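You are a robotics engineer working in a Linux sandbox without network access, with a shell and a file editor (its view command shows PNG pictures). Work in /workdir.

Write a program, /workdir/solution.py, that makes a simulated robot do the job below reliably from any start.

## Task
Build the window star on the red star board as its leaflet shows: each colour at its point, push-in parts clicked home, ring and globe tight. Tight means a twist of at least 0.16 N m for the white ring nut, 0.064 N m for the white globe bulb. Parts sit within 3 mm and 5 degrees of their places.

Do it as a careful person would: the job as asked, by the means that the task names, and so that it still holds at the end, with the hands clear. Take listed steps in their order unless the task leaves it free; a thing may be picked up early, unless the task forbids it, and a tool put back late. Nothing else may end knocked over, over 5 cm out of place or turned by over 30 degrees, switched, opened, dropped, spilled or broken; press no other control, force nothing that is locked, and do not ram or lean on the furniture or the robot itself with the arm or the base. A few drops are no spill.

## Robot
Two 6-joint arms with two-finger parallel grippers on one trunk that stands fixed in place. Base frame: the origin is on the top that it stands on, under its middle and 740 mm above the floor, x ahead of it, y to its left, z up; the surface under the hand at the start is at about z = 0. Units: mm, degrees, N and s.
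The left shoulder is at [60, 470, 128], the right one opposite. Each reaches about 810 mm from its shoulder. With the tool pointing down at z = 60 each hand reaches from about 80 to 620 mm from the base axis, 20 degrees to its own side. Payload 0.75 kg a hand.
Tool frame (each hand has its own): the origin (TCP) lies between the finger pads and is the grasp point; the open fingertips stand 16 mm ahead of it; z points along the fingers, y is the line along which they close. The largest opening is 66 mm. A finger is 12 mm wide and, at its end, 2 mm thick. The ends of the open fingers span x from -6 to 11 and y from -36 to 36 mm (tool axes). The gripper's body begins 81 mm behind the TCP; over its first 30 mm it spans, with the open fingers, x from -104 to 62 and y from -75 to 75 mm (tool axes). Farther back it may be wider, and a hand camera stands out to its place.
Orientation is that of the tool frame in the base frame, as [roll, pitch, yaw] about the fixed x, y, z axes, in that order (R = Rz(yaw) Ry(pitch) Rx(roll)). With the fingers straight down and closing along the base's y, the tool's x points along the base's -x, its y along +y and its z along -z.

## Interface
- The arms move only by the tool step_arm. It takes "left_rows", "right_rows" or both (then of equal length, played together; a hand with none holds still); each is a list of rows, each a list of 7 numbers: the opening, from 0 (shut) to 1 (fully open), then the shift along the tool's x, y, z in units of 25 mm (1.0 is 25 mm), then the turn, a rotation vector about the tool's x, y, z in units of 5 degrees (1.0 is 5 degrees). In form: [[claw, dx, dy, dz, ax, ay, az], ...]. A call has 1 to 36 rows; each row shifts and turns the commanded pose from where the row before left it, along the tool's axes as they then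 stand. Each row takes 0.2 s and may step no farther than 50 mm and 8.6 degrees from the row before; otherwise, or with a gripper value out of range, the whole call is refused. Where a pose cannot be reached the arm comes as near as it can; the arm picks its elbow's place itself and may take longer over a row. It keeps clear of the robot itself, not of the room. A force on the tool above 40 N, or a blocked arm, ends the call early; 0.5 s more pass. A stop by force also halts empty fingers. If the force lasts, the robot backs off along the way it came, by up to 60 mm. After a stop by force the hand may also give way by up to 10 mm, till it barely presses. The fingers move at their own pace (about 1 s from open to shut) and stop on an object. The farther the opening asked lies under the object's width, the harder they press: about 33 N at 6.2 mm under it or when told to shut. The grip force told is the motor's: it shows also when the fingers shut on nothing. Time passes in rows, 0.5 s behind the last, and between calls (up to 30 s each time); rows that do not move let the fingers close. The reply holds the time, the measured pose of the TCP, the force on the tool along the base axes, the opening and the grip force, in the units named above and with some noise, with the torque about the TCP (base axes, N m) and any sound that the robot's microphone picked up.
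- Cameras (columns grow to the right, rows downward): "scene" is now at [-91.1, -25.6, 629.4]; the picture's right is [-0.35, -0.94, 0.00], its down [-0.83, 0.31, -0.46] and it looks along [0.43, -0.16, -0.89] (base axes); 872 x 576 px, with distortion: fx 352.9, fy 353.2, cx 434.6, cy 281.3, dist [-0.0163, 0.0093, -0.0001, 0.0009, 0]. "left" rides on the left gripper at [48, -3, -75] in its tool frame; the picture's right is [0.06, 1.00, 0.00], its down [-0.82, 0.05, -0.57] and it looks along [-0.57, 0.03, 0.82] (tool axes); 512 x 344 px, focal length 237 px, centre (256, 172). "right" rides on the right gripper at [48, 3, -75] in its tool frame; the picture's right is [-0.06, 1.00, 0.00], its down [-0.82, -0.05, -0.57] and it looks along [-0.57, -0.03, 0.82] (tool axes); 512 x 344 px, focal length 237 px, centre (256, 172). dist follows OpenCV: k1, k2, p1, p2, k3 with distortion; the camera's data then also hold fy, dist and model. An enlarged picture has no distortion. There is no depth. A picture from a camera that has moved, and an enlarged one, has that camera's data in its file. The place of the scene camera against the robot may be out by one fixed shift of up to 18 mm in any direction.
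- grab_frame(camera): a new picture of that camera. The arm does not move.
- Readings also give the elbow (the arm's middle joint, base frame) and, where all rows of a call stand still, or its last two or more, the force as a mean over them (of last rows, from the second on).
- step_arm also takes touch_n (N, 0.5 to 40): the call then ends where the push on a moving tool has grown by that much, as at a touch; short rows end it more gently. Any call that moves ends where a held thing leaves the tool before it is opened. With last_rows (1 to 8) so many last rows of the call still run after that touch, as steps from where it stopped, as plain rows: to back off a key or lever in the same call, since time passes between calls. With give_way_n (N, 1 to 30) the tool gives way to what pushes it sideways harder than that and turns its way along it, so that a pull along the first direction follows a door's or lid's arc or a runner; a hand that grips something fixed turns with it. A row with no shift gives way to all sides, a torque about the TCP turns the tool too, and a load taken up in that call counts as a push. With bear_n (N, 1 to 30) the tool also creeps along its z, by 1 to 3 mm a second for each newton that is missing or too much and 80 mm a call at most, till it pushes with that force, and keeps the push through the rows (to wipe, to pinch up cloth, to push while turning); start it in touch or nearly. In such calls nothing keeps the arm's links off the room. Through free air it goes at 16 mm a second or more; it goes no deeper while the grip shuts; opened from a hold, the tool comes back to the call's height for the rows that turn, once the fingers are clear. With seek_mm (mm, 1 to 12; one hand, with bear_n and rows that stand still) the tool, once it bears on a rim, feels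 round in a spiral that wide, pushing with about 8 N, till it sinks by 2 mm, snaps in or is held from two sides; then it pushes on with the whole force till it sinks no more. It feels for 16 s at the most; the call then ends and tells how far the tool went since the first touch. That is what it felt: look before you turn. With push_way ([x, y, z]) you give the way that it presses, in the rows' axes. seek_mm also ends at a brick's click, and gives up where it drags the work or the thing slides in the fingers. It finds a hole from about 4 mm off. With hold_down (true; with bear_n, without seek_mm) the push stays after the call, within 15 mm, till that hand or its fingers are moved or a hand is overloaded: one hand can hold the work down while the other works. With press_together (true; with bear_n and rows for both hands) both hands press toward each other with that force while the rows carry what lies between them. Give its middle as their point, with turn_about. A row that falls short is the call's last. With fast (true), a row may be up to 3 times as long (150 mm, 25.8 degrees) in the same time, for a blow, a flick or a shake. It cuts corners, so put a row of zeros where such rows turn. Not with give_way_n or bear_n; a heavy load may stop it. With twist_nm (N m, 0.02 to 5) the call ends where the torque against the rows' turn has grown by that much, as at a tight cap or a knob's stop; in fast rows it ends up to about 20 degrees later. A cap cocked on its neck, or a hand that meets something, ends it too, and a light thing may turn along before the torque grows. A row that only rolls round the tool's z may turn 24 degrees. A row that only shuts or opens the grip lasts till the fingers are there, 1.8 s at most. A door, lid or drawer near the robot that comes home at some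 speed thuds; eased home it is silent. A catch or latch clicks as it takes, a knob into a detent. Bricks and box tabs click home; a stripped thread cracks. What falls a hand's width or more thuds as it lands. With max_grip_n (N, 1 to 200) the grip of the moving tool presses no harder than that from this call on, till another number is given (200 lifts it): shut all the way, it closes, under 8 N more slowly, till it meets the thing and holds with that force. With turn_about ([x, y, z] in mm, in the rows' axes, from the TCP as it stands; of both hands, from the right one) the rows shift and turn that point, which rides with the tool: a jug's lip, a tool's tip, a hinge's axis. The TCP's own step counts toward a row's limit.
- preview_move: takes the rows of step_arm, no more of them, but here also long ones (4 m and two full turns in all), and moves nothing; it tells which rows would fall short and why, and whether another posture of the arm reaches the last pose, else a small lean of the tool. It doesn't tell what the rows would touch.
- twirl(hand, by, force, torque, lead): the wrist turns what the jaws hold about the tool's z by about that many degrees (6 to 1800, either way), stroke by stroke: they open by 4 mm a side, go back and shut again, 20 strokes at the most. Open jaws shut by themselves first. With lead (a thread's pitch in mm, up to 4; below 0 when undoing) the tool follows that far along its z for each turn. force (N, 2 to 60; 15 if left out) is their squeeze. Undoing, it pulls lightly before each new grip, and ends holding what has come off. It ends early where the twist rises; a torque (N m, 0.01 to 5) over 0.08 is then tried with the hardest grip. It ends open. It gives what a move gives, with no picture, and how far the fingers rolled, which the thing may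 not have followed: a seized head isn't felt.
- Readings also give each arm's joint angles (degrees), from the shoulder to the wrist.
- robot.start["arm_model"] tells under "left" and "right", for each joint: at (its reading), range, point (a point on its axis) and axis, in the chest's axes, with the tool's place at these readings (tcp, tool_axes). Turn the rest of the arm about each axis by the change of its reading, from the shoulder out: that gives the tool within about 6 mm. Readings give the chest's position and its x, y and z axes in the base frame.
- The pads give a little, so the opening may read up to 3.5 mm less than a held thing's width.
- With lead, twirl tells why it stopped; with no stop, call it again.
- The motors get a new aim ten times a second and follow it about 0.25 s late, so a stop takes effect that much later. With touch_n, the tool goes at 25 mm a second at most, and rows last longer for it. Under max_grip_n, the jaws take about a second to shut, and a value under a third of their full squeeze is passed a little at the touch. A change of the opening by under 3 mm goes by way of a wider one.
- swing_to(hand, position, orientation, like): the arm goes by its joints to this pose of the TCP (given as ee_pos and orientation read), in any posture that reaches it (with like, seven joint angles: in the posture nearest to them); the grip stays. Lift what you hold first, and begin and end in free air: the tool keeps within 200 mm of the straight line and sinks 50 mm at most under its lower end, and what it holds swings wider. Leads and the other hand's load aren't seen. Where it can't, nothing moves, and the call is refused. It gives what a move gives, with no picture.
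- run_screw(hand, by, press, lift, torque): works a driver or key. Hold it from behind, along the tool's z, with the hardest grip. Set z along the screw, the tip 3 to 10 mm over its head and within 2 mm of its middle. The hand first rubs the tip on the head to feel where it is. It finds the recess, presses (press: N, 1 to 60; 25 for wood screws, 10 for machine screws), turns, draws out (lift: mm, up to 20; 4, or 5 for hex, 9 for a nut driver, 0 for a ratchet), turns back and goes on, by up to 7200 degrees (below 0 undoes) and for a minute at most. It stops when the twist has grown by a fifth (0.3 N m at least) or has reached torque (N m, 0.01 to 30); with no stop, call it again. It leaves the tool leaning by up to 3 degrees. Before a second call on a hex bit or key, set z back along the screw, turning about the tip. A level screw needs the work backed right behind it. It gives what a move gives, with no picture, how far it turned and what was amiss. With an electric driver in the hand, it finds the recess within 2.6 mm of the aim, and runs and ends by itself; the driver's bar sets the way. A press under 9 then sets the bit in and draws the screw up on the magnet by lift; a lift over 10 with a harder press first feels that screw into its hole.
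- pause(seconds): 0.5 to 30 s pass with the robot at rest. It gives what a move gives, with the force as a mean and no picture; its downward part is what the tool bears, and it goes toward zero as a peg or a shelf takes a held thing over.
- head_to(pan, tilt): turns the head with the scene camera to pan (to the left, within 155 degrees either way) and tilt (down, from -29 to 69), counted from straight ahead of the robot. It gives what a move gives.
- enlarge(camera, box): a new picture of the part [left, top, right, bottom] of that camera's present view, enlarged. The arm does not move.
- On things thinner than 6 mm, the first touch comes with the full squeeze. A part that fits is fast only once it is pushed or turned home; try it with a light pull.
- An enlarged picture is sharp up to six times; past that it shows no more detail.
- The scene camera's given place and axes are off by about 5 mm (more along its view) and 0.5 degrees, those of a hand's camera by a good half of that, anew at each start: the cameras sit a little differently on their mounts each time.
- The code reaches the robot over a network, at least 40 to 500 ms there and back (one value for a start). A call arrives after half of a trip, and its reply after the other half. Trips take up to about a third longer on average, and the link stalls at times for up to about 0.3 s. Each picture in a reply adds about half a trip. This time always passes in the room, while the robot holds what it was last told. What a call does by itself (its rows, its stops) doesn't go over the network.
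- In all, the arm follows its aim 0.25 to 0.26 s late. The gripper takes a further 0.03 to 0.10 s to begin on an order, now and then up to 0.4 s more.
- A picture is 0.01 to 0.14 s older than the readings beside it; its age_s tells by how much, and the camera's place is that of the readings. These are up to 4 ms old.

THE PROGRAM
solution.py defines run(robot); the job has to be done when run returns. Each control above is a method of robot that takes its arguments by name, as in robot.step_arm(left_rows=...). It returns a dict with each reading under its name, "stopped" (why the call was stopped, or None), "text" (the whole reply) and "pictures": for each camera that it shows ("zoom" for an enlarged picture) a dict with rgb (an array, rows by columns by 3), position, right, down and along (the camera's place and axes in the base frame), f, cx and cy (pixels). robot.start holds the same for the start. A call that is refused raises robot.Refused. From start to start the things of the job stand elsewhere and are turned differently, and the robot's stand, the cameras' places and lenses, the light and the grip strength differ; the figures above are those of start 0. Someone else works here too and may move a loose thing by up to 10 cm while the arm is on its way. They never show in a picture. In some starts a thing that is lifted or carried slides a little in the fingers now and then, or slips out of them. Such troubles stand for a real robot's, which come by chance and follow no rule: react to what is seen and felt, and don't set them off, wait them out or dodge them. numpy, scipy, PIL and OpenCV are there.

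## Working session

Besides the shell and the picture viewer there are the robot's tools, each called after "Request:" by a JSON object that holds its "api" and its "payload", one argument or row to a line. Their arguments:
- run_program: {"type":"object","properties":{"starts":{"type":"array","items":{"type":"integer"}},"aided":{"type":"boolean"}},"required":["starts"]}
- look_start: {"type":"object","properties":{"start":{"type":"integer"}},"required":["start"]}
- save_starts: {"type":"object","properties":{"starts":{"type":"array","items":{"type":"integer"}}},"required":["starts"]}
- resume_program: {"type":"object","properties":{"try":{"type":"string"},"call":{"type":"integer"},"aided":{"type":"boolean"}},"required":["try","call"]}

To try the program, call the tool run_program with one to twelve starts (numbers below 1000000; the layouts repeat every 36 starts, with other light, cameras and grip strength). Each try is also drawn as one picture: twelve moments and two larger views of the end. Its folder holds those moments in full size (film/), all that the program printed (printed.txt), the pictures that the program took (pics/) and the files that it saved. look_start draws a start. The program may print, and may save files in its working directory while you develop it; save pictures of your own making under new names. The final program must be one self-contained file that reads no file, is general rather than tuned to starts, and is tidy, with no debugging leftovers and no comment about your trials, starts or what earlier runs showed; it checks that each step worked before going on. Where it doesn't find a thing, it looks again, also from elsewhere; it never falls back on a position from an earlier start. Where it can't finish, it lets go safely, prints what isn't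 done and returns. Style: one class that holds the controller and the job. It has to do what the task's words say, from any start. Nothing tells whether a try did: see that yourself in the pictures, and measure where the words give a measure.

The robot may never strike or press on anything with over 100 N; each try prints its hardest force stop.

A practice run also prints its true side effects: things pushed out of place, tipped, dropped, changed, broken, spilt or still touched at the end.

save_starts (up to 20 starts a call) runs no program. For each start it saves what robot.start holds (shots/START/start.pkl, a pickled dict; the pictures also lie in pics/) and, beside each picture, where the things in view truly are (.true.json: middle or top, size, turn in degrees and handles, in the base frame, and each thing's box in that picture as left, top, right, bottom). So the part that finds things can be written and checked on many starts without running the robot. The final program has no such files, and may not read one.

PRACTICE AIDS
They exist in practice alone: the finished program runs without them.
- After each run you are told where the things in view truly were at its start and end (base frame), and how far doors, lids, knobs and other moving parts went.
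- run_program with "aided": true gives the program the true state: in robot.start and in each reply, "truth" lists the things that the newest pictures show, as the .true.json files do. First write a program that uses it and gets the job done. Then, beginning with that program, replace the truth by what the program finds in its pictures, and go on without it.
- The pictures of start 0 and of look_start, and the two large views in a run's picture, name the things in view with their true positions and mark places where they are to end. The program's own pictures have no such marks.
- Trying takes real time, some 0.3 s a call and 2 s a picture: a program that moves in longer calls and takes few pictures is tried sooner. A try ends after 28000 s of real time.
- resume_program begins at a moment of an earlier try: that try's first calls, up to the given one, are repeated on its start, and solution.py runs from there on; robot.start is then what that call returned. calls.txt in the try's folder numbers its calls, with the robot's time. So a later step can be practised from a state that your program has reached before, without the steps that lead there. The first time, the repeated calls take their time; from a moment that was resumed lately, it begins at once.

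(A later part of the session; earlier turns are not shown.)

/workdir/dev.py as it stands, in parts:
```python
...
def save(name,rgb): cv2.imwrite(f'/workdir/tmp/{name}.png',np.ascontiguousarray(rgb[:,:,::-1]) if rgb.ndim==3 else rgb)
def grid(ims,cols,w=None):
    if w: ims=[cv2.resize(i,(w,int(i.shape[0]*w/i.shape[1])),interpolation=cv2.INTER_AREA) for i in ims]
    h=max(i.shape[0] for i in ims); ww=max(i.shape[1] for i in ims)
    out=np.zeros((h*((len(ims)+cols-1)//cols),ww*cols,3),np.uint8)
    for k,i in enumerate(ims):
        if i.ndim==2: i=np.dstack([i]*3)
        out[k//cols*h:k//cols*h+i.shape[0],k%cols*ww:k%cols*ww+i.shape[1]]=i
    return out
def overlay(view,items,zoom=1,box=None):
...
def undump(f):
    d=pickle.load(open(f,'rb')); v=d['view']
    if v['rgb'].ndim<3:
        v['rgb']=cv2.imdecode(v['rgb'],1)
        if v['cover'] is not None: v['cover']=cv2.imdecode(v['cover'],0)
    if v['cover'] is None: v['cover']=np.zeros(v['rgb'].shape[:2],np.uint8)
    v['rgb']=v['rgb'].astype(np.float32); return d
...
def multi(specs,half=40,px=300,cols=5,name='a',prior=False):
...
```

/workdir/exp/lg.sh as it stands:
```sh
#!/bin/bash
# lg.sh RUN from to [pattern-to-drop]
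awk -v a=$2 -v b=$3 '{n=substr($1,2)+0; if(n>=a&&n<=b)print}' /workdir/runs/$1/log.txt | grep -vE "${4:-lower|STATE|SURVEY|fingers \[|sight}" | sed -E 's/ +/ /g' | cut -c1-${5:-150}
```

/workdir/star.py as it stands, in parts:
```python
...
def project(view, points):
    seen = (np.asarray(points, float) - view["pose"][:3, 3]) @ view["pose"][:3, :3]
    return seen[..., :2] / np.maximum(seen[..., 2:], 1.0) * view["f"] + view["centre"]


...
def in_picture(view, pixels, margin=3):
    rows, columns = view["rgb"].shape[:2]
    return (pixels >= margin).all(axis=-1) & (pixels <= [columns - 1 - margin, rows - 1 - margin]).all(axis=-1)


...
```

Request:
{"api": "run_program", "payload": {
  "starts": [36,45,48,54,55,57,58,61,62,65,79,86],
  "aided": true
}}

```text
start 36: the program ran to its end; ended at 1414 s after 978 calls; force stops 0; side effects: none; picture: runs/030_start36/film.png
truly, at the start (base frame, mm): gold star middle [404.0, 210.0, 19.0], turned -90.0 degrees; silver reflector cup middle [231.0, -189.0, 15.0], turned -25.0 degrees; silver reflector cup middle [390.0, -572.0, 7.0], turned -136.0 degrees; silver reflector cup middle [280.0, -388.0, 18.0], turned 171.0 degrees; silver reflector cup middle [440.0, -501.0, 18.0], turned 31.0 degrees; silver reflector cup middle [405.0, -255.0, 18.0], turned -90.0 degrees; glass fuse middle [229.0, -128.0, 3.0], turned 103.0 degrees; white lamp holder middle [269.0, -330.0, 36.0], turned -119.0 degrees; white ring nut middle [356.0, -464.0, 17.0], turned -138.0 degrees; white globe bulb middle [313.0, -259.0, 41.0], turned -29.0 degrees; green lamp sleeve middle [194.0, -370.0, 20.0], turned -174.0 degrees; yellow push-in bulb middle [206.0, -521.0, 27.0], turned -13.0 degrees; green lamp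 sleeve middle [467.0, -284.0, 31.0], turned 113.0 degrees; red push-in bulb middle [514.0, -562.0, 27.0], turned 42.0 degrees; green lamp sleeve middle [298.0, -517.0, 31.0], turned 31.0 degrees; blue push-in bulb middle [384.0, -403.0, 38.0], turned 119.0 degrees
truly, at the end (base frame, mm): gold star middle [377.0, -96.0, 45.0], turned -163.0 degrees; silver reflector cup middle [315.0, -127.0, 48.0], turned 11.0 degrees; silver reflector cup middle [395.0, -154.0, 48.0], turned -75.0 degrees; silver reflector cup middle [396.0, -17.0, 48.0], turned 169.0 degrees; silver reflector cup middle [316.0, -42.0, 48.0], turned 176.0 degrees; silver reflector cup middle [445.0, -86.0, 48.0], turned -126.0 degrees; white lamp holder middle [373.0, -85.0, 48.0], turned -112.0 degrees; white ring nut middle [373.0, -85.0, 59.0], turned -133.0 degrees; white globe bulb middle [373.0, -85.0, 87.0], turned 111.0 degrees; green lamp sleeve middle [315.0, -42.0, 43.0], turned -152.0 degrees; yellow push-in bulb middle [445.0, -86.0, 78.0], turned -85.0 degrees; green lamp sleeve middle [445.0, -86.0, 43.0], turned -20.0 degrees; red push-in bulb middle [396.0, -17.0, 78.0], turned 138.0 degrees; green lamp sleeve middle [314.0, -127.0, 43.0], turned 88.0 degrees; blue push-in bulb middle [315.0, -42.0, 78.0], turned 28.0 degrees; green lamp sleeve middle [394.0, -154.0, 43.0], turned -62.0 degrees

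start 45: the program ran to its end; ended at 1358 s after 1050 calls; force stops 0; side effects: none; picture: runs/030_start45/film.png
truly, at the start (base frame, mm): gold star middle [330.0, 211.0, 19.0], turned 97.0 degrees; silver reflector cup middle [203.0, -136.0, 7.0], turned -125.0 degrees; silver reflector cup middle [196.0, -454.0, 7.0], turned -32.0 degrees; silver reflector cup middle [317.0, -424.0, 18.0], turned 87.0 degrees; silver reflector cup middle [217.0, -328.0, 7.0], turned 122.0 degrees; silver reflector cup middle [177.0, -208.0, 7.0], turned 59.0 degrees; glass fuse middle [178.0, -58.0, 3.0], turned 154.0 degrees; white lamp holder middle [339.0, -567.0, 25.0], turned 46.0 degrees; white ring nut middle [405.0, -327.0, 17.0], turned -90.0 degrees; white globe bulb middle [282.0, -250.0, 41.0], turned -88.0 degrees; green lamp sleeve middle [239.0, -390.0, 31.0], turned 31.0 degrees; yellow push-in bulb middle [450.0, -560.0, 27.0], turned 33.0 degrees; green lamp sleeve middle [218.0, -273.0, 20.0], turned -30.0 degrees; red push-in bulb middle [445.0, -521.0, 38.0], turned -14.0 degrees; green lamp sleeve middle [457.0, -391.0, 31.0], turned -107.0 degrees; blue push-in bulb middle [532.0, -412.0, 22.0], turned -87.0 degrees
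truly, at the end (base frame, mm): gold star middle [384.0, -85.0, 45.0], turned -92.0 degrees; silver reflector cup middle [445.0, -86.0, 48.0], turned -17.0 degrees; silver reflector cup middle [395.0, -153.0, 48.0], turned -122.0 degrees; silver reflector cup middle [313.0, -126.0, 48.0], turned 110.0 degrees; silver reflector cup middle [316.0, -41.0, 48.0], turned -107.0 degrees; silver reflector cup middle [396.0, -16.0, 48.0], turned -105.0 degrees; white lamp holder middle [373.0, -85.0, 48.0], turned 30.0 degrees; white ring nut middle [373.0, -85.0, 59.0], turned -122.0 degrees; white globe bulb middle [373.0, -85.0, 87.0], turned 140.0 degrees; green lamp sleeve middle [316.0, -41.0, 43.0], turned 64.0 degrees; yellow push-in bulb middle [445.0, -86.0, 78.0], turned 116.0 degrees; green lamp sleeve middle [445.0, -86.0, 43.0], turned -42.0 degrees; red push-in bulb middle [397.0, -17.0, 78.0], turned 46.0 degrees; green lamp sleeve middle [397.0, -17.0, 43.0], turned -71.0 degrees; blue push-in bulb middle [316.0, -41.0, 78.0], turned -114.0 degrees; green lamp sleeve middle [314.0, -126.0, 43.0], turned -17.0 degrees

start 48: the program ran to its end; ended at 1325 s after 999 calls; force stops 0; side effects: none; picture: runs/030_start48/film.png
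truly, at the start (base frame, mm): gold star middle [401.0, 236.0, 19.0], turned -90.0 degrees; silver reflector cup middle [227.0, -524.0, 13.0], turned 22.0 degrees; silver reflector cup middle [322.0, -509.0, 18.0], turned -67.0 degrees; silver reflector cup middle [177.0, -307.0, 7.0], turned 10.0 degrees; silver reflector cup middle [208.0, -446.0, 7.0], turned -118.0 degrees; silver reflector cup middle [450.0, -253.0, 18.0], turned -108.0 degrees; glass fuse middle [244.0, 148.0, 14.0], turned -46.0 degrees; white lamp holder middle [216.0, -368.0, 25.0], turned -116.0 degrees; white ring nut middle [379.0, -407.0, 17.0], turned -5.0 degrees; white globe bulb middle [363.0, -326.0, 41.0], turned 5.0 degrees; green lamp sleeve middle [184.0, 41.0, 20.0], turned -3.0 degrees; yellow push-in bulb middle [233.0, -204.0, 18.0], turned 153.0 degrees; green lamp sleeve middle [337.0, -255.0, 31.0], turned 9.0 degrees; red push-in bulb middle [427.0, -341.0, 38.0], turned -100.0 degrees; green lamp sleeve middle [184.0, -132.0, 20.0], turned -16.0 degrees; blue push-in bulb middle [456.0, -481.0, 38.0], turned -97.0 degrees
truly, at the end (base frame, mm): gold star middle [401.0, 236.0, 19.0], turned -90.0 degrees; silver reflector cup middle [226.0, -524.0, 13.0], turned 22.0 degrees; silver reflector cup middle [322.0, -509.0, 18.0], turned -67.0 degrees; silver reflector cup middle [177.0, -307.0, 7.0], turned 10.0 degrees; silver reflector cup middle [208.0, -446.0, 7.0], turned -118.0 degrees; silver reflector cup middle [450.0, -253.0, 18.0], turned -108.0 degrees; glass fuse middle [333.0, -84.0, 30.0], turned -90.0 degrees; white lamp holder middle [374.0, -84.0, 48.0], turned -107.0 degrees; white ring nut middle [379.0, -407.0, 17.0], turned -5.0 degrees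; white globe bulb middle [363.0, -326.0, 41.0], turned 5.0 degrees; green lamp sleeve middle [396.0, -16.0, 43.0], turned -26.0 degrees; yellow push-in bulb middle [232.0, -204.0, 18.0], turned 153.0 degrees; green lamp sleeve middle [445.0, -85.0, 43.0], turned 8.0 degrees; red push-in bulb middle [427.0, -341.0, 38.0], turned -100.0 degrees; green lamp sleeve middle [315.0, -42.0, 43.0], turned -28.0 degrees; blue push-in bulb middle [456.0, -481.0, 38.0], turned -97.0 degrees

start 54: the program ran to its end; ended at 1343 s after 974 calls; force stops 0; side effects: none; picture: runs/030_start54/film.png
truly, at the start (base frame, mm): gold star middle [369.0, 244.0, 19.0], turned -108.0 degrees; silver reflector cup middle [227.0, -257.0, 13.0], turned 74.0 degrees; silver reflector cup middle [434.0, -443.0, 18.0], turned -57.0 degrees; silver reflector cup middle [198.0, -479.0, 7.0], turned 92.0 degrees; silver reflector cup middle [191.0, -410.0, 7.0], turned 124.0 degrees; silver reflector cup middle [215.0, -90.0, 7.0], turned -1.0 degrees; glass fuse middle [190.0, 33.0, 3.0], turned -74.0 degrees; white lamp holder middle [267.0, -379.0, 36.0], turned 31.0 degrees; white ring nut middle [404.0, -280.0, 17.0], turned 96.0 degrees; white globe bulb middle [317.0, -247.0, 41.0], turned -49.0 degrees; green lamp sleeve middle [219.0, -38.0, 20.0], turned 178.0 degrees; yellow push-in bulb middle [407.0, -544.0, 27.0], turned -171.0 degrees; green lamp sleeve middle [200.0, -137.0, 10.0], turned 76.0 degrees; red push-in bulb middle [357.0, -363.0, 38.0], turned -97.0 degrees; green lamp sleeve middle [177.0, -334.0, 20.0], turned -166.0 degrees; blue push-in bulb middle [293.0, -524.0, 38.0], turned 92.0 degrees
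truly, at the end (base frame, mm): gold star middle [363.0, -78.0, 45.0], turned 52.0 degrees; silver reflector cup middle [314.0, -126.0, 48.0], turned 109.0 degrees; silver reflector cup middle [397.0, -17.0, 48.0], turned -8.0 degrees; silver reflector cup middle [394.0, -154.0, 48.0], turned -159.0 degrees; silver reflector cup middle [315.0, -41.0, 48.0], turned 66.0 degrees; silver reflector cup middle [445.0, -87.0, 48.0], turned -26.0 degrees; white lamp holder middle [373.0, -85.0, 48.0], turned 63.0 degrees; white ring nut middle [373.0, -85.0, 59.0], turned 89.0 degrees; white globe bulb middle [373.0, -85.0, 87.0], turned 129.0 degrees; green lamp sleeve middle [445.0, -86.0, 43.0], turned 142.0 degrees; yellow push-in bulb middle [445.0, -86.0, 78.0], turned -110.0 degrees; green lamp sleeve middle [394.0, -154.0, 43.0], turned 108.0 degrees; red push-in bulb middle [396.0, -17.0, 78.0], turned -71.0 degrees; green lamp sleeve middle [315.0, -42.0, 43.0], turned -156.0 degrees; blue push-in bulb middle [315.0, -42.0, 78.0], turned 165.0 degrees; green lamp sleeve middle [314.0, -126.0, 43.0], turned -172.0 degrees

start 55: the program ran to its end; ended at 2305 s after 1417 calls; force stops 0; side effects: none; picture: runs/030_start55/film.png
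truly, at the start (base frame, mm): gold star middle [404.0, 210.0, 19.0], turned -90.0 degrees; silver reflector cup middle [434.0, -361.0, 18.0], turned 176.0 degrees; silver reflector cup middle [197.0, -456.0, 7.0], turned -8.0 degrees; silver reflector cup middle [264.0, -487.0, 18.0], turned -95.0 degrees; silver reflector cup middle [329.0, -393.0, 18.0], turned 93.0 degrees; silver reflector cup middle [214.0, -143.0, 7.0], turned 25.0 degrees; glass fuse middle [166.0, -61.0, 3.0], turned 3.0 degrees; white lamp holder middle [413.0, -259.0, 36.0], turned 159.0 degrees; white ring nut middle [494.0, -531.0, 17.0], turned -69.0 degrees; white globe bulb middle [401.0, -544.0, 30.0], turned 42.0 degrees; green lamp sleeve middle [240.0, -252.0, 31.0], turned 44.0 degrees; yellow push-in bulb middle [442.0, -275.0, 20.0], turned -52.0 degrees; green lamp sleeve middle [196.0, -39.0, 10.0], turned 106.0 degrees; red push-in bulb middle [383.0, -433.0, 38.0], turned -9.0 degrees; green lamp sleeve middle [335.0, -520.0, 31.0], turned 71.0 degrees; blue push-in bulb middle [241.0, -577.0, 9.0], turned 67.0 degrees
truly, at the end (base frame, mm): gold star middle [376.0, -96.0, 45.0], turned -164.0 degrees; silver reflector cup middle [397.0, -16.0, 48.0], turned -124.0 degrees; silver reflector cup middle [394.0, -153.0, 48.0], turned -56.0 degrees; silver reflector cup middle [314.0, -125.0, 48.0], turned -47.0 degrees; silver reflector cup middle [316.0, -41.0, 48.0], turned -123.0 degrees; silver reflector cup middle [445.0, -86.0, 48.0], turned 0.0 degrees; white lamp holder middle [373.0, -85.0, 48.0], turned 124.0 degrees; white ring nut middle [373.0, -85.0, 59.0], turned 69.0 degrees; white globe bulb middle [401.0, -544.0, 30.0], turned 42.0 degrees; green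 lamp sleeve middle [445.0, -86.0, 43.0], turned 33.0 degrees; yellow push-in bulb middle [445.0, -86.0, 78.0], turned 175.0 degrees; green lamp sleeve middle [394.0, -154.0, 43.0], turned -27.0 degrees; red push-in bulb middle [396.0, -17.0, 78.0], turned 38.0 degrees; green lamp sleeve middle [314.0, -126.0, 43.0], turned 129.0 degrees; blue push-in bulb middle [109.0, -436.0, 9.0], turned 30.0 degrees; green lamp sleeve middle [316.0, -42.0, 43.0], turned 37.0 degrees
ABORT

start 57: the program ran to its end; ended at 1646 s after 1016 calls; force stops 0; side effects: none; picture: runs/030_start57/film.png
truly, at the start (base frame, mm): gold star middle [331.0, 201.0, 19.0], turned -26.0 degrees; silver reflector cup middle [360.0, -417.0, 18.0], turned 85.0 degrees; silver reflector cup middle [181.0, -189.0, 7.0], turned -97.0 degrees; silver reflector cup middle [455.0, -548.0, 13.0], turned 171.0 degrees; silver reflector cup middle [393.0, -287.0, 18.0], turned -104.0 degrees; silver reflector cup middle [321.0, -324.0, 18.0], turned -65.0 degrees; glass fuse middle [238.0, -10.0, 14.0], turned -29.0 degrees; white lamp holder middle [445.0, -612.0, 17.0], turned -86.0 degrees; white ring nut middle [425.0, -403.0, 17.0], turned 74.0 degrees; white globe bulb middle [405.0, -475.0, 41.0], turned -90.0 degrees; green lamp sleeve middle [259.0, -530.0, 31.0], turned 25.0 degrees; yellow push-in bulb middle [219.0, -459.0, 12.0], turned 77.0 degrees; green lamp sleeve middle [444.0, -256.0, 31.0], turned 144.0 degrees; red push-in bulb middle [295.0, -383.0, 38.0], turned -175.0 degrees; green lamp sleeve middle [319.0, -577.0, 20.0], turned -95.0 degrees; blue push-in bulb middle [456.0, -495.0, 38.0], turned -65.0 degrees
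truly, at the end (base frame, mm): gold star middle [365.0, -79.0, 45.0], turned 53.0 degrees; silver reflector cup middle [314.0, -126.0, 48.0], turned 152.0 degrees; silver reflector cup middle [396.0, -16.0, 48.0], turned 82.0 degrees; silver reflector cup middle [394.0, -154.0, 48.0], turned 175.0 degrees; silver reflector cup middle [446.0, -86.0, 48.0], turned -129.0 degrees; silver reflector cup middle [316.0, -41.0, 48.0], turned -18.0 degrees; white lamp holder middle [373.0, -85.0, 48.0], turned -56.0 degrees; white ring nut middle [373.0, -85.0, 59.0], turned 56.0 degrees; white globe bulb middle [373.0, -85.0, 87.0], turned 160.0 degrees; green lamp sleeve middle [396.0, -17.0, 43.0], turned 59.0 degrees; yellow push-in bulb middle [445.0, -86.0, 78.0], turned 162.0 degrees; green lamp sleeve middle [445.0, -86.0, 43.0], turned 153.0 degrees; red push-in bulb middle [396.0, -17.0, 78.0], turned -138.0 degrees; green lamp sleeve middle [314.0, -126.0, 43.0], turned -97.0 degrees; blue push-in bulb middle [315.0, -42.0, 78.0], turned 20.0 degrees; green lamp sleeve middle [315.0, -42.0, 43.0], turned -1.0 degrees

start 58: the program ran to its end; ended at 1484 s after 1026 calls; force stops 0; side effects: none; picture: runs/030_start58/film.png
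truly, at the start (base frame, mm): gold star middle [360.0, 213.0, 19.0], turned 180.0 degrees; silver reflector cup middle [211.0, -248.0, 7.0], turned -56.0 degrees; silver reflector cup middle [486.0, -562.0, 7.0], turned -38.0 degrees; silver reflector cup middle [263.0, -572.0, 7.0], turned 154.0 degrees; silver reflector cup middle [401.0, -298.0, 18.0], turned -68.0 degrees; silver reflector cup middle [308.0, -261.0, 18.0], turned 50.0 degrees; glass fuse middle [440.0, 58.0, 14.0], turned -18.0 degrees; white lamp holder middle [259.0, -451.0, 36.0], turned -64.0 degrees; white ring nut middle [180.0, -145.0, 6.0], turned 38.0 degrees; white globe bulb middle [333.0, -466.0, 41.0], turned 92.0 degrees; green lamp sleeve middle [174.0, -66.0, 20.0], turned 166.0 degrees; yellow push-in bulb middle [360.0, -404.0, 38.0], turned -91.0 degrees; green lamp sleeve middle [192.0, -460.0, 20.0], turned -78.0 degrees; red push-in bulb middle [407.0, -381.0, 38.0], turned 126.0 degrees; green lamp sleeve middle [415.0, -531.0, 31.0], turned 179.0 degrees; blue push-in bulb middle [220.0, -508.0, 27.0], turned -80.0 degrees
truly, at the end (base frame, mm): gold star middle [378.0, -74.0, 45.0], turned -19.0 degrees; silver reflector cup middle [316.0, -42.0, 48.0], turned 52.0 degrees; silver reflector cup middle [396.0, -152.0, 48.0], turned -14.0 degrees; silver reflector cup middle [316.0, -126.0, 48.0], turned 95.0 degrees; silver reflector cup middle [446.0, -85.0, 48.0], turned -84.0 degrees; silver reflector cup middle [397.0, -16.0, 48.0], turned 85.0 degrees; white lamp holder middle [373.0, -84.0, 48.0], turned -20.0 degrees; white ring nut middle [373.0, -84.0, 59.0], turned -2.0 degrees; white globe bulb middle [373.0, -84.0, 87.0], turned -41.0 degrees;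 green lamp sleeve middle [445.0, -85.0, 43.0], turned 130.0 degrees; yellow push-in bulb middle [445.0, -85.0, 78.0], turned -41.0 degrees; green lamp sleeve middle [395.0, -153.0, 43.0], turned 150.0 degrees; red push-in bulb middle [396.0, -16.0, 78.0], turned 160.0 degrees; green lamp sleeve middle [315.0, -42.0, 43.0], turned -110.0 degrees; blue push-in bulb middle [315.0, -42.0, 78.0], turned -105.0 degrees; green lamp sleeve middle [315.0, -126.0, 43.0], turned 120.0 degrees

start 61: the program ran to its end; ended at 1266 s after 991 calls; force stops 0; side effects: none; picture: runs/030_start61/film.png
truly, at the start (base frame, mm): gold star middle [404.0, 210.0, 19.0], turned -90.0 degrees; silver reflector cup middle [224.0, 19.0, 13.0], turned -56.0 degrees; silver reflector cup middle [196.0, -96.0, 7.0], turned 4.0 degrees; silver reflector cup middle [259.0, -248.0, 18.0], turned 170.0 degrees; silver reflector cup middle [441.0, -468.0, 18.0], turned 46.0 degrees; silver reflector cup middle [324.0, -240.0, 18.0], turned -166.0 degrees; glass fuse middle [195.0, 124.0, 3.0], turned -140.0 degrees; white lamp holder middle [340.0, -400.0, 36.0], turned 21.0 degrees; white ring nut middle [317.0, -557.0, 11.0], turned -75.0 degrees; white globe bulb middle [418.0, -541.0, 30.0], turned 56.0 degrees; green lamp sleeve middle [240.0, -165.0, 31.0], turned -151.0 degrees; yellow push-in bulb middle [219.0, -344.0, 27.0], turned -107.0 degrees; green lamp sleeve middle [270.0, -396.0, 31.0], turned -138.0 degrees; red push-in bulb middle [242.0, -115.0, 38.0], turned -1.0 degrees; green lamp sleeve middle [347.0, -308.0, 31.0], turned -171.0 degrees; blue push-in bulb middle [215.0, -541.0, 27.0], turned -12.0 degrees
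truly, at the end (base frame, mm): gold star middle [377.0, -96.0, 45.0], turned -163.0 degrees; silver reflector cup middle [394.0, -154.0, 48.0], turned -144.0 degrees; silver reflector cup middle [396.0, -16.0, 48.0], turned 76.0 degrees; silver reflector cup middle [315.0, -43.0, 48.0], turned -95.0 degrees; silver reflector cup middle [314.0, -126.0, 48.0], turned 58.0 degrees; silver reflector cup middle [445.0, -86.0, 48.0], turned 158.0 degrees; white lamp holder middle [373.0, -85.0, 48.0], turned 50.0 degrees; white ring nut middle [373.0, -85.0, 59.0], turned -44.0 degrees; white globe bulb middle [373.0, -85.0, 87.0], turned -42.0 degrees; green lamp sleeve middle [445.0, -86.0, 43.0], turned -177.0 degrees; yellow push-in bulb middle [445.0, -86.0, 78.0], turned -115.0 degrees; green lamp sleeve middle [314.0, -127.0, 43.0], turned -119.0 degrees; red push-in bulb middle [396.0, -17.0, 78.0], turned -14.0 degrees; green lamp sleeve middle [396.0, -17.0, 43.0], turned -147.0 degrees; blue push-in bulb middle [315.0, -42.0, 78.0], turned 69.0 degrees; green lamp sleeve middle [394.0, -154.0, 43.0], turned -18.0 degrees

start 62: the program ran to its end; ended at 1271 s after 917 calls; force stops 0; side effects: none; picture: runs/030_start62/film.png
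truly, at the start (base frame, mm): gold star middle [367.0, 245.0, 19.0], turned -2.0 degrees; silver reflector cup middle [435.0, -428.0, 18.0], turned 45.0 degrees; silver reflector cup middle [176.0, -382.0, 7.0], turned 102.0 degrees; silver reflector cup middle [212.0, -443.0, 7.0], turned -151.0 degrees; silver reflector cup middle [347.0, -485.0, 18.0], turned -31.0 degrees; silver reflector cup middle [332.0, -315.0, 18.0], turned -111.0 degrees; glass fuse middle [490.0, 102.0, 14.0], turned -138.0 degrees; white lamp holder middle [248.0, -500.0, 36.0], turned 6.0 degrees; white ring nut middle [417.0, -290.0, 17.0], turned 7.0 degrees; white globe bulb middle [283.0, -239.0, 41.0], turned -88.0 degrees; green lamp sleeve middle [245.0, -550.0, 20.0], turned -32.0 degrees; yellow push-in bulb middle [457.0, -526.0, 38.0], turned 162.0 degrees; green lamp sleeve middle [342.0, -373.0, 31.0], turned -6.0 degrees; red push-in bulb middle [174.0, -199.0, 27.0], turned 75.0 degrees; green lamp sleeve middle [206.0, -363.0, 10.0], turned -92.0 degrees; blue push-in bulb middle [518.0, -520.0, 38.0], turned -64.0 degrees
truly, at the end (base frame, mm): gold star middle [377.0, -97.0, 45.0], turned -163.0 degrees; silver reflector cup middle [396.0, -17.0, 48.0], turned 93.0 degrees; silver reflector cup middle [395.0, -153.0, 48.0], turned -178.0 degrees; silver reflector cup middle [316.0, -41.0, 48.0], turned 160.0 degrees; silver reflector cup middle [314.0, -127.0, 48.0], turned -1.0 degrees; silver reflector cup middle [445.0, -86.0, 48.0], turned -136.0 degrees; white lamp holder middle [373.0, -85.0, 48.0], turned 63.0 degrees; white ring nut middle [373.0, -85.0, 59.0], turned -52.0 degrees; white globe bulb middle [373.0, -85.0, 87.0], turned 113.0 degrees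; green lamp sleeve middle [315.0, -42.0, 43.0], turned 26.0 degrees; yellow push-in bulb middle [445.0, -86.0, 78.0], turned -174.0 degrees; green lamp sleeve middle [445.0, -86.0, 43.0], turned 16.0 degrees; red push-in bulb middle [396.0, -17.0, 78.0], turned 62.0 degrees; green lamp sleeve middle [394.0, -154.0, 43.0], turned 154.0 degrees; blue push-in bulb middle [315.0, -42.0, 78.0], turned 8.0 degrees; green lamp sleeve middle [396.0, -17.0, 43.0], turned 40.0 degrees

start 65: the program ran to its end; ended at 1404 s after 932 calls; force stops 0; side effects: none; picture: runs/030_start65/film.png
truly, at the start (base frame, mm): gold star middle [415.0, 243.0, 19.0], turned -88.0 degrees; silver reflector cup middle [335.0, -259.0, 18.0], turned -90.0 degrees; silver reflector cup middle [197.0, -286.0, 7.0], turned 8.0 degrees; silver reflector cup middle [399.0, -399.0, 18.0], turned 179.0 degrees; silver reflector cup middle [354.0, -483.0, 18.0], turned 46.0 degrees; silver reflector cup middle [198.0, -25.0, 7.0], turned 102.0 degrees; glass fuse middle [509.0, 63.0, 14.0], turned 112.0 degrees; white lamp holder middle [207.0, -523.0, 25.0], turned 30.0 degrees; white ring nut middle [434.0, -332.0, 17.0], turned -76.0 degrees; white globe bulb middle [332.0, -335.0, 41.0], turned 106.0 degrees; green lamp sleeve middle [226.0, -357.0, 20.0], turned -177.0 degrees; yellow push-in bulb middle [456.0, -574.0, 27.0], turned 96.0 degrees; green lamp sleeve middle [455.0, -423.0, 31.0], turned -178.0 degrees; red push-in bulb middle [252.0, -293.0, 38.0], turned -157.0 degrees; green lamp sleeve middle [199.0, -231.0, 20.0], turned -34.0 degrees; blue push-in bulb middle [299.0, -528.0, 38.0], turned -140.0 degrees
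truly, at the end (base frame, mm): gold star middle [377.0, -97.0, 45.0], turned -163.0 degrees; silver reflector cup middle [445.0, -86.0, 48.0], turned 54.0 degrees; silver reflector cup middle [316.0, -42.0, 48.0], turned 141.0 degrees; silver reflector cup middle [314.0, -126.0, 48.0], turned -156.0 degrees; silver reflector cup middle [395.0, -154.0, 48.0], turned -86.0 degrees; silver reflector cup middle [397.0, -17.0, 48.0], turned 102.0 degrees; white lamp holder middle [373.0, -85.0, 48.0], turned -178.0 degrees; white ring nut middle [373.0, -85.0, 59.0], turned -84.0 degrees; white globe bulb middle [373.0, -85.0, 87.0], turned -29.0 degrees; green lamp sleeve middle [396.0, -17.0, 43.0], turned -167.0 degrees; yellow push-in bulb middle [445.0, -86.0, 78.0], turned -111.0 degrees; green lamp sleeve middle [315.0, -42.0, 43.0], turned -131.0 degrees; red push-in bulb middle [396.0, -17.0, 78.0], turned -68.0 degrees; green lamp sleeve middle [445.0, -86.0, 43.0], turned -60.0 degrees; blue push-in bulb middle [315.0, -42.0, 78.0], turned -69.0 degrees; green lamp sleeve middle [314.0, -126.0, 43.0], turned 88.0 degrees

start 79: the program ran to its end; ended at 1435 s after 1029 calls; force stops 0; side effects: none; picture: runs/030_start79/film.png
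truly, at the start (base frame, mm): gold star middle [404.0, 210.0, 19.0], turned -90.0 degrees; silver reflector cup middle [214.0, -101.0, 7.0], turned -18.0 degrees; silver reflector cup middle [214.0, -34.0, 7.0], turned -19.0 degrees; silver reflector cup middle [239.0, -341.0, 18.0], turned -12.0 degrees; silver reflector cup middle [311.0, -263.0, 18.0], turned 135.0 degrees; silver reflector cup middle [232.0, -476.0, 16.0], turned -86.0 degrees; glass fuse middle [234.0, 78.0, 12.0], turned -171.0 degrees; white lamp holder middle [313.0, -567.0, 25.0], turned -59.0 degrees; white ring nut middle [419.0, -273.0, 17.0], turned 11.0 degrees; white globe bulb middle [508.0, -336.0, 41.0], turned 76.0 degrees; green lamp sleeve middle [333.0, -381.0, 31.0], turned -40.0 degrees; yellow push-in bulb middle [465.0, -492.0, 38.0], turned -4.0 degrees; green lamp sleeve middle [379.0, -568.0, 10.0], turned 7.0 degrees; red push-in bulb middle [412.0, -441.0, 38.0], turned -131.0 degrees; green lamp sleeve middle [247.0, -533.0, 31.0], turned 156.0 degrees; blue push-in bulb middle [181.0, -316.0, 27.0], turned 97.0 degrees
truly, at the end (base frame, mm): gold star middle [377.0, -73.0, 45.0], turned -19.0 degrees; silver reflector cup middle [315.0, -42.0, 48.0], turned 101.0 degrees; silver reflector cup middle [397.0, -17.0, 48.0], turned 30.0 degrees; silver reflector cup middle [314.0, -126.0, 48.0], turned -1.0 degrees; silver reflector cup middle [446.0, -86.0, 48.0], turned 100.0 degrees; silver reflector cup middle [395.0, -154.0, 48.0], turned -85.0 degrees; white lamp holder middle [373.0, -85.0, 48.0], turned 89.0 degrees; white ring nut middle [373.0, -85.0, 59.0], turned 2.0 degrees; white globe bulb middle [373.0, -85.0, 87.0], turned -74.0 degrees;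 green lamp sleeve middle [445.0, -86.0, 43.0], turned -18.0 degrees; yellow push-in bulb middle [445.0, -86.0, 78.0], turned 6.0 degrees; green lamp sleeve middle [394.0, -154.0, 43.0], turned -155.0 degrees; red push-in bulb middle [396.0, -17.0, 78.0], turned -14.0 degrees; green lamp sleeve middle [315.0, -42.0, 43.0], turned -121.0 degrees; blue push-in bulb middle [315.0, -42.0, 78.0], turned 60.0 degrees; green lamp sleeve middle [396.0, -17.0, 43.0], turned 138.0 degrees

start 86: the program ran to its end; ended at 1580 s after 1070 calls; force stops 0; side effects: none; picture: runs/030_start86/film.png
truly, at the start (base frame, mm): gold star middle [404.0, 210.0, 19.0], turned -90.0 degrees; silver reflector cup middle [346.0, -550.0, 12.0], turned -61.0 degrees; silver reflector cup middle [318.0, -416.0, 18.0], turned 86.0 degrees; silver reflector cup middle [275.0, -361.0, 18.0], turned -89.0 degrees; silver reflector cup middle [216.0, -339.0, 7.0], turned 25.0 degrees; silver reflector cup middle [375.0, -246.0, 18.0], turned 24.0 degrees; glass fuse middle [189.0, 71.0, 3.0], turned 40.0 degrees; white lamp holder middle [195.0, -437.0, 25.0], turned -31.0 degrees; white ring nut middle [251.0, -546.0, 13.0], turned -35.0 degrees; white globe bulb middle [446.0, -318.0, 41.0], turned 66.0 degrees; green lamp sleeve middle [217.0, -161.0, 20.0], turned -69.0 degrees; yellow push-in bulb middle [509.0, -247.0, 38.0], turned 64.0 degrees; green lamp sleeve middle [175.0, -289.0, 20.0], turned -74.0 degrees; red push-in bulb middle [212.0, -262.0, 27.0], turned -172.0 degrees; green lamp sleeve middle [213.0, -27.0, 20.0], turned -40.0 degrees; blue push-in bulb middle [194.0, -204.0, 27.0], turned 69.0 degrees
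truly, at the end (base frame, mm): gold star middle [376.0, -96.0, 45.0], turned -164.0 degrees; silver reflector cup middle [394.0, -153.0, 48.0], turned -50.0 degrees; silver reflector cup middle [314.0, -126.0, 48.0], turned 109.0 degrees; silver reflector cup middle [396.0, -17.0, 48.0], turned -69.0 degrees; silver reflector cup middle [315.0, -41.0, 48.0], turned 143.0 degrees; silver reflector cup middle [445.0, -87.0, 48.0], turned -11.0 degrees; white lamp holder middle [373.0, -85.0, 48.0], turned 95.0 degrees; white ring nut middle [373.0, -85.0, 59.0], turned -10.0 degrees; white globe bulb middle [373.0, -85.0, 87.0], turned -105.0 degrees; green lamp sleeve middle [316.0, -42.0, 43.0], turned -71.0 degrees; yellow push-in bulb middle [445.0, -86.0, 78.0], turned 86.0 degrees; green lamp sleeve middle [394.0, -154.0, 43.0], turned 127.0 degrees; red push-in bulb middle [396.0, -17.0, 78.0], turned -174.0 degrees; green lamp sleeve middle [396.0, -17.0, 43.0], turned -65.0 degrees; blue push-in bulb middle [316.0, -42.0, 78.0], turned 64.0 degrees; green lamp sleeve middle [314.0, -126.0, 43.0], turned 143.0 degrees
```

```bash
cd /workdir && cp tmp/final_candidate.py solution.py; grep -l CRASH runs/030*/log.txt; grep -h END runs/030_start*/log.txt; python exp/sumlog.py 030 48 55; grep -E "DROP|TROUBLE|round|PLAN sleeve" runs/030_start48/log.txt | sed -E 's/ +/ /g' | cut -c1-200 | head -20; grep -E "DROP|TROUBLE|round|PLAN blue|look blue" runs/030_start55/log.txt | sed -E 's/ +/ /g' | cut -c1-170 | head -24
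```

```text
[978 1414s] END {} {'snap': 12, 'thud': 2}
[1050 1358s] END {} {'snap': 12}
[999 1325s] END {'green lamp sleeve': 1, 'gold star': 1, 'white ring nut': 1, 'silver reflector cup': 5, 'yellow bulb': 1, 'red bulb': 1, 'blue bulb': 1, 'orange bulb': 1, 'purple bulb': 1, 'white globe bulb': 1} {'snap': 6}
[974 1343s] END {} {'thud': 1, 'snap': 13, 'pop': 1}
[1016 1646s] END {} {'snap': 12, 'thud': 1}
[1026 1484s] END {} {'snap': 12, 'thud': 1}
[991 1266s] END {} {'snap': 12, 'thud': 1}
[917 1271s] END {} {'snap': 12}
[932 1404s] END {} {'snap': 12, 'thud': 1}
[1029 1435s] END {} {'snap': 12}
[1070 1580s] END {} {'snap': 12, 'thud': 2}
48: @225 sleeve(1 t0/0/0) T:dropped @251 sleeve(2 t0/0/0) T:whereitwas @263 sleeve(2 t0/0/0) T:whereitwas @282 sleeve(2 t0/0/0) T:whereitwas @340 sleeve(2 t0/0/0) T:whereitwas @399 sleeve(2 t0/0/0) T:whereitwas @458 sleeve(2 t0/0/0) T:whereitwas @517 sleeve(2 t0/0/0) T:whereitwas @576 sleeve(2 t0/0/0) T:whereitwas @635 sleeve(2 t0/0/0) T:whereitwas @694 sleeve(4 t0/15/15) T:whereitwas @753 sleeve(4 t0/15/15) T:whereitwas @812 sleeve(4 t0/15/15) T:whereitwas @871 sleeve(4 t0/15/15) T:whereitwas @930 sleeve(4 t0/15/15) T:whereitwas @989 sleeve(4 t0/15/15) T:whereitwas END 1325s
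55: @19 fuse(8 t90/0/0 >) @52 fuse(0 t90/0/0) p-1! | @89 holder(0 t0/0/0) T:dropped @120 holder(0 t0/0/0) p1! | @306 sleeve(17 t96/6/6 >) @329 sleeve(12 t96/34/62) p2! | @408 nut(0 t0/0/0) T:dropped @432 nut(3 t24/1/25) p-1 | @759 blue(18 t85/13/4 >) <thud@774> T:dropped T:tobeseen T:tobeseen T:tobeseen T:tobeseen T:tobeseen T:tobeseen T:tobeseen T:tobeseen T:tobeseen T:tobeseen T:tobeseen ABORT
[0 0s] DROPS {13: 0.46920370903784825, 17: 0.7648761222504133, 6: 0.4193769893178285}
[102 136s] PLAN sleeve right 1.46 [ 336.13 -249.29 31. ] tilts 0 15 15 open 32 rest None merit 1.06 0
[130 165s] PLAN sleeve right 0.84 [182.41 47.1 20. ] tilts 0 15 15 open 32 rest None merit 1.18 0
[165 202s] PLAN sleeve right 0.12 [ 182.57 -126.13 20. ] tilts 0 0 0 open 32 rest None merit 1.15 0
[196 233s] PLAN sleeve right 0.12 [ 280.96 -233.3 31. ] tilts 0 0 0 open 32 rest None merit 1.05 0
[225 262s] PLAN sleeve right 0.72 [ 483.99 -525.98 31. ] tilts 0 0 0 open 32 rest None merit 1.05 0
[239 281s] DROP sleeve [ 494.06 -366.01 118.66]
[241 283s] TROUBLE sleeve TEST: the held thing left the tool 
[251 289s] PLAN sleeve right 2.11 [ 508.54 -379.73 31. ] tilts 0 0 0 open 32 rest None merit 0.92 0
[253 295s] TROUBLE sleeve the part is not where it was 
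[263 302s] PLAN sleeve right 2.18 [ 508.66 -379.76 31. ] tilts 0 0 0 open 32 rest None merit 0.88 0
[265 309s] TROUBLE sleeve the part is not where it was 
[282 316s] PLAN sleeve right 2.24 [ 508.6 -379.77 31. ] tilts 0 0 0 open 32 rest None merit 0.83 0
[284 328s] TROUBLE sleeve the part is not where it was 
[303 343s] round sleeve [ 508.6 -379.77 25. ] [(np.float64(0.66), array([ 505.49, -369.9 , 31. ]), '')]
[305 344s] round sleeve [ 471.5 -393.63 25. ] [(np.float64(0.76), array([ 502.37, -369.15, 31. ]), '')]
[307 346s] round sleeve [ 471.45 -228.63 25. ] []
[309 349s] round sleeve [ 471.55 -558.63 25. ] []
[311 352s] round sleeve [ 321.5 -393.68 25. ] []
[313 354s] round sleeve [ 321.45 -228.68 25. ] []
[0 0s] DROPS {16: 0.594731533621547, 1: 0.15918281985934885, 8: 0.1047464348197848}
[101 150s] DROP holder [ 418.52 -260.37 115.22]
[103 152s] TROUBLE holder TEST: the held thing left the tool 
[421 640s] DROP nut [ 507.35 -499.57 75.41]
[423 643s] TROUBLE nut TEST: the held thing left the tool 
[759 1176s] PLAN blue right 18.12 [ 238.24 -590.17 9.09] tilts 85 13 4 open 66 rest [182.68 -96.67 9.17] merit 1.27 0
[761 1198s] look blue [ 0.53 1.14 -0.05 -1.05 -1.37 -0.16] 1.06 err [0.8 0.8 0. ] tilt 87/86
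[773 1218s] DROP blue [ 237.33 -282.04 264.73]
[775 1221s] TROUBLE blue TEST: the held thing left the tool 
[790 1233s] round blue [ 237.13 -282.04 25. ] []
[792 1236s] round blue [ 175.44 -246.58 25. ] []
[794 1238s] round blue [ 325.42 -248.82 25. ] []
[796 1242s] round blue [ 172.97 -411.56 25. ] []
[798 1246s] round blue [ 322.95 -413.81 25. ] []
[800 1249s] round blue [177.9 -81.6 25. ] []
[802 1254s] round blue [327.89 -83.84 25. ] []
[804 1257s] round blue [ 475.4 -251.07 25. ] []
[806 1261s] round blue [ 472.93 -416.05 25. ] []
[808 1265s] round blue [ 170.5 -576.54 25. ] []
[810 1269s] round blue [ 320.48 -578.79 25. ] []
[812 1276s] round blue [477.87 -86.09 25. ] []
[815 1284s] round blue [180.37 83.38 25. ] []
[817 1287s] round blue [330.36 81.14 25. ] []
[820 1294s] round blue [ 470.46 -581.03 25. ] []
```

```bash
cd /workdir && python - <<'E'
from dev import *
multi('030.48:0253_look 030.48:0303_round 030.48:0305_round 030.48:0696_look',50,330,4,'a')
a=cv2.imread('tmp/a.png')[:,:,::-1]
import star as S
ims=[]
for r,lo,hi,p in (('48',241,251,[508,-380,31]),('55',775,800,[108,-447,9])):
    for f in sorted(glob.glob(f'runs/030_start{r}/v*.pkl')):
        n=int(os.path.basename(f)[1:5])
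        if lo<=n<=hi:
            v=undump(f)['view']
            if S.in_picture(v,S.project(v,np.array(p,float))):
                v['rgb']=255*(v['rgb']/230)**.7; im=overlay(v,[],box=(np.array(p,float),70,330)); cv2.putText(im,f'{r} {n}',(3,14),0,.5,(255,255,0),1); ims.append(im)
print(len(ims))
save('a',np.vstack([a,grid([cv2.resize(i,(330,330)) for i in ims[:8]],4)]))
E
exp/lg.sh 030_start48 251 254
```

```text
5
[251 289s] follow [ 0.48 0.38 0.24 0.01 -0.19 -0.04] 0.95 0.75
[251 289s] PLAN sleeve right 2.11 [ 508.54 -379.73 31. ] tilts 0 0 0 open 32 rest None merit 0.92 0
[253 295s] look sleeve [-15.33 11.84 1.3 -0.24 0. 0. ] -0.07 
[253 295s] PRINT green lamp sleeve: the part is not where it was.
[253 295s] TROUBLE sleeve the part is not where it was 
```

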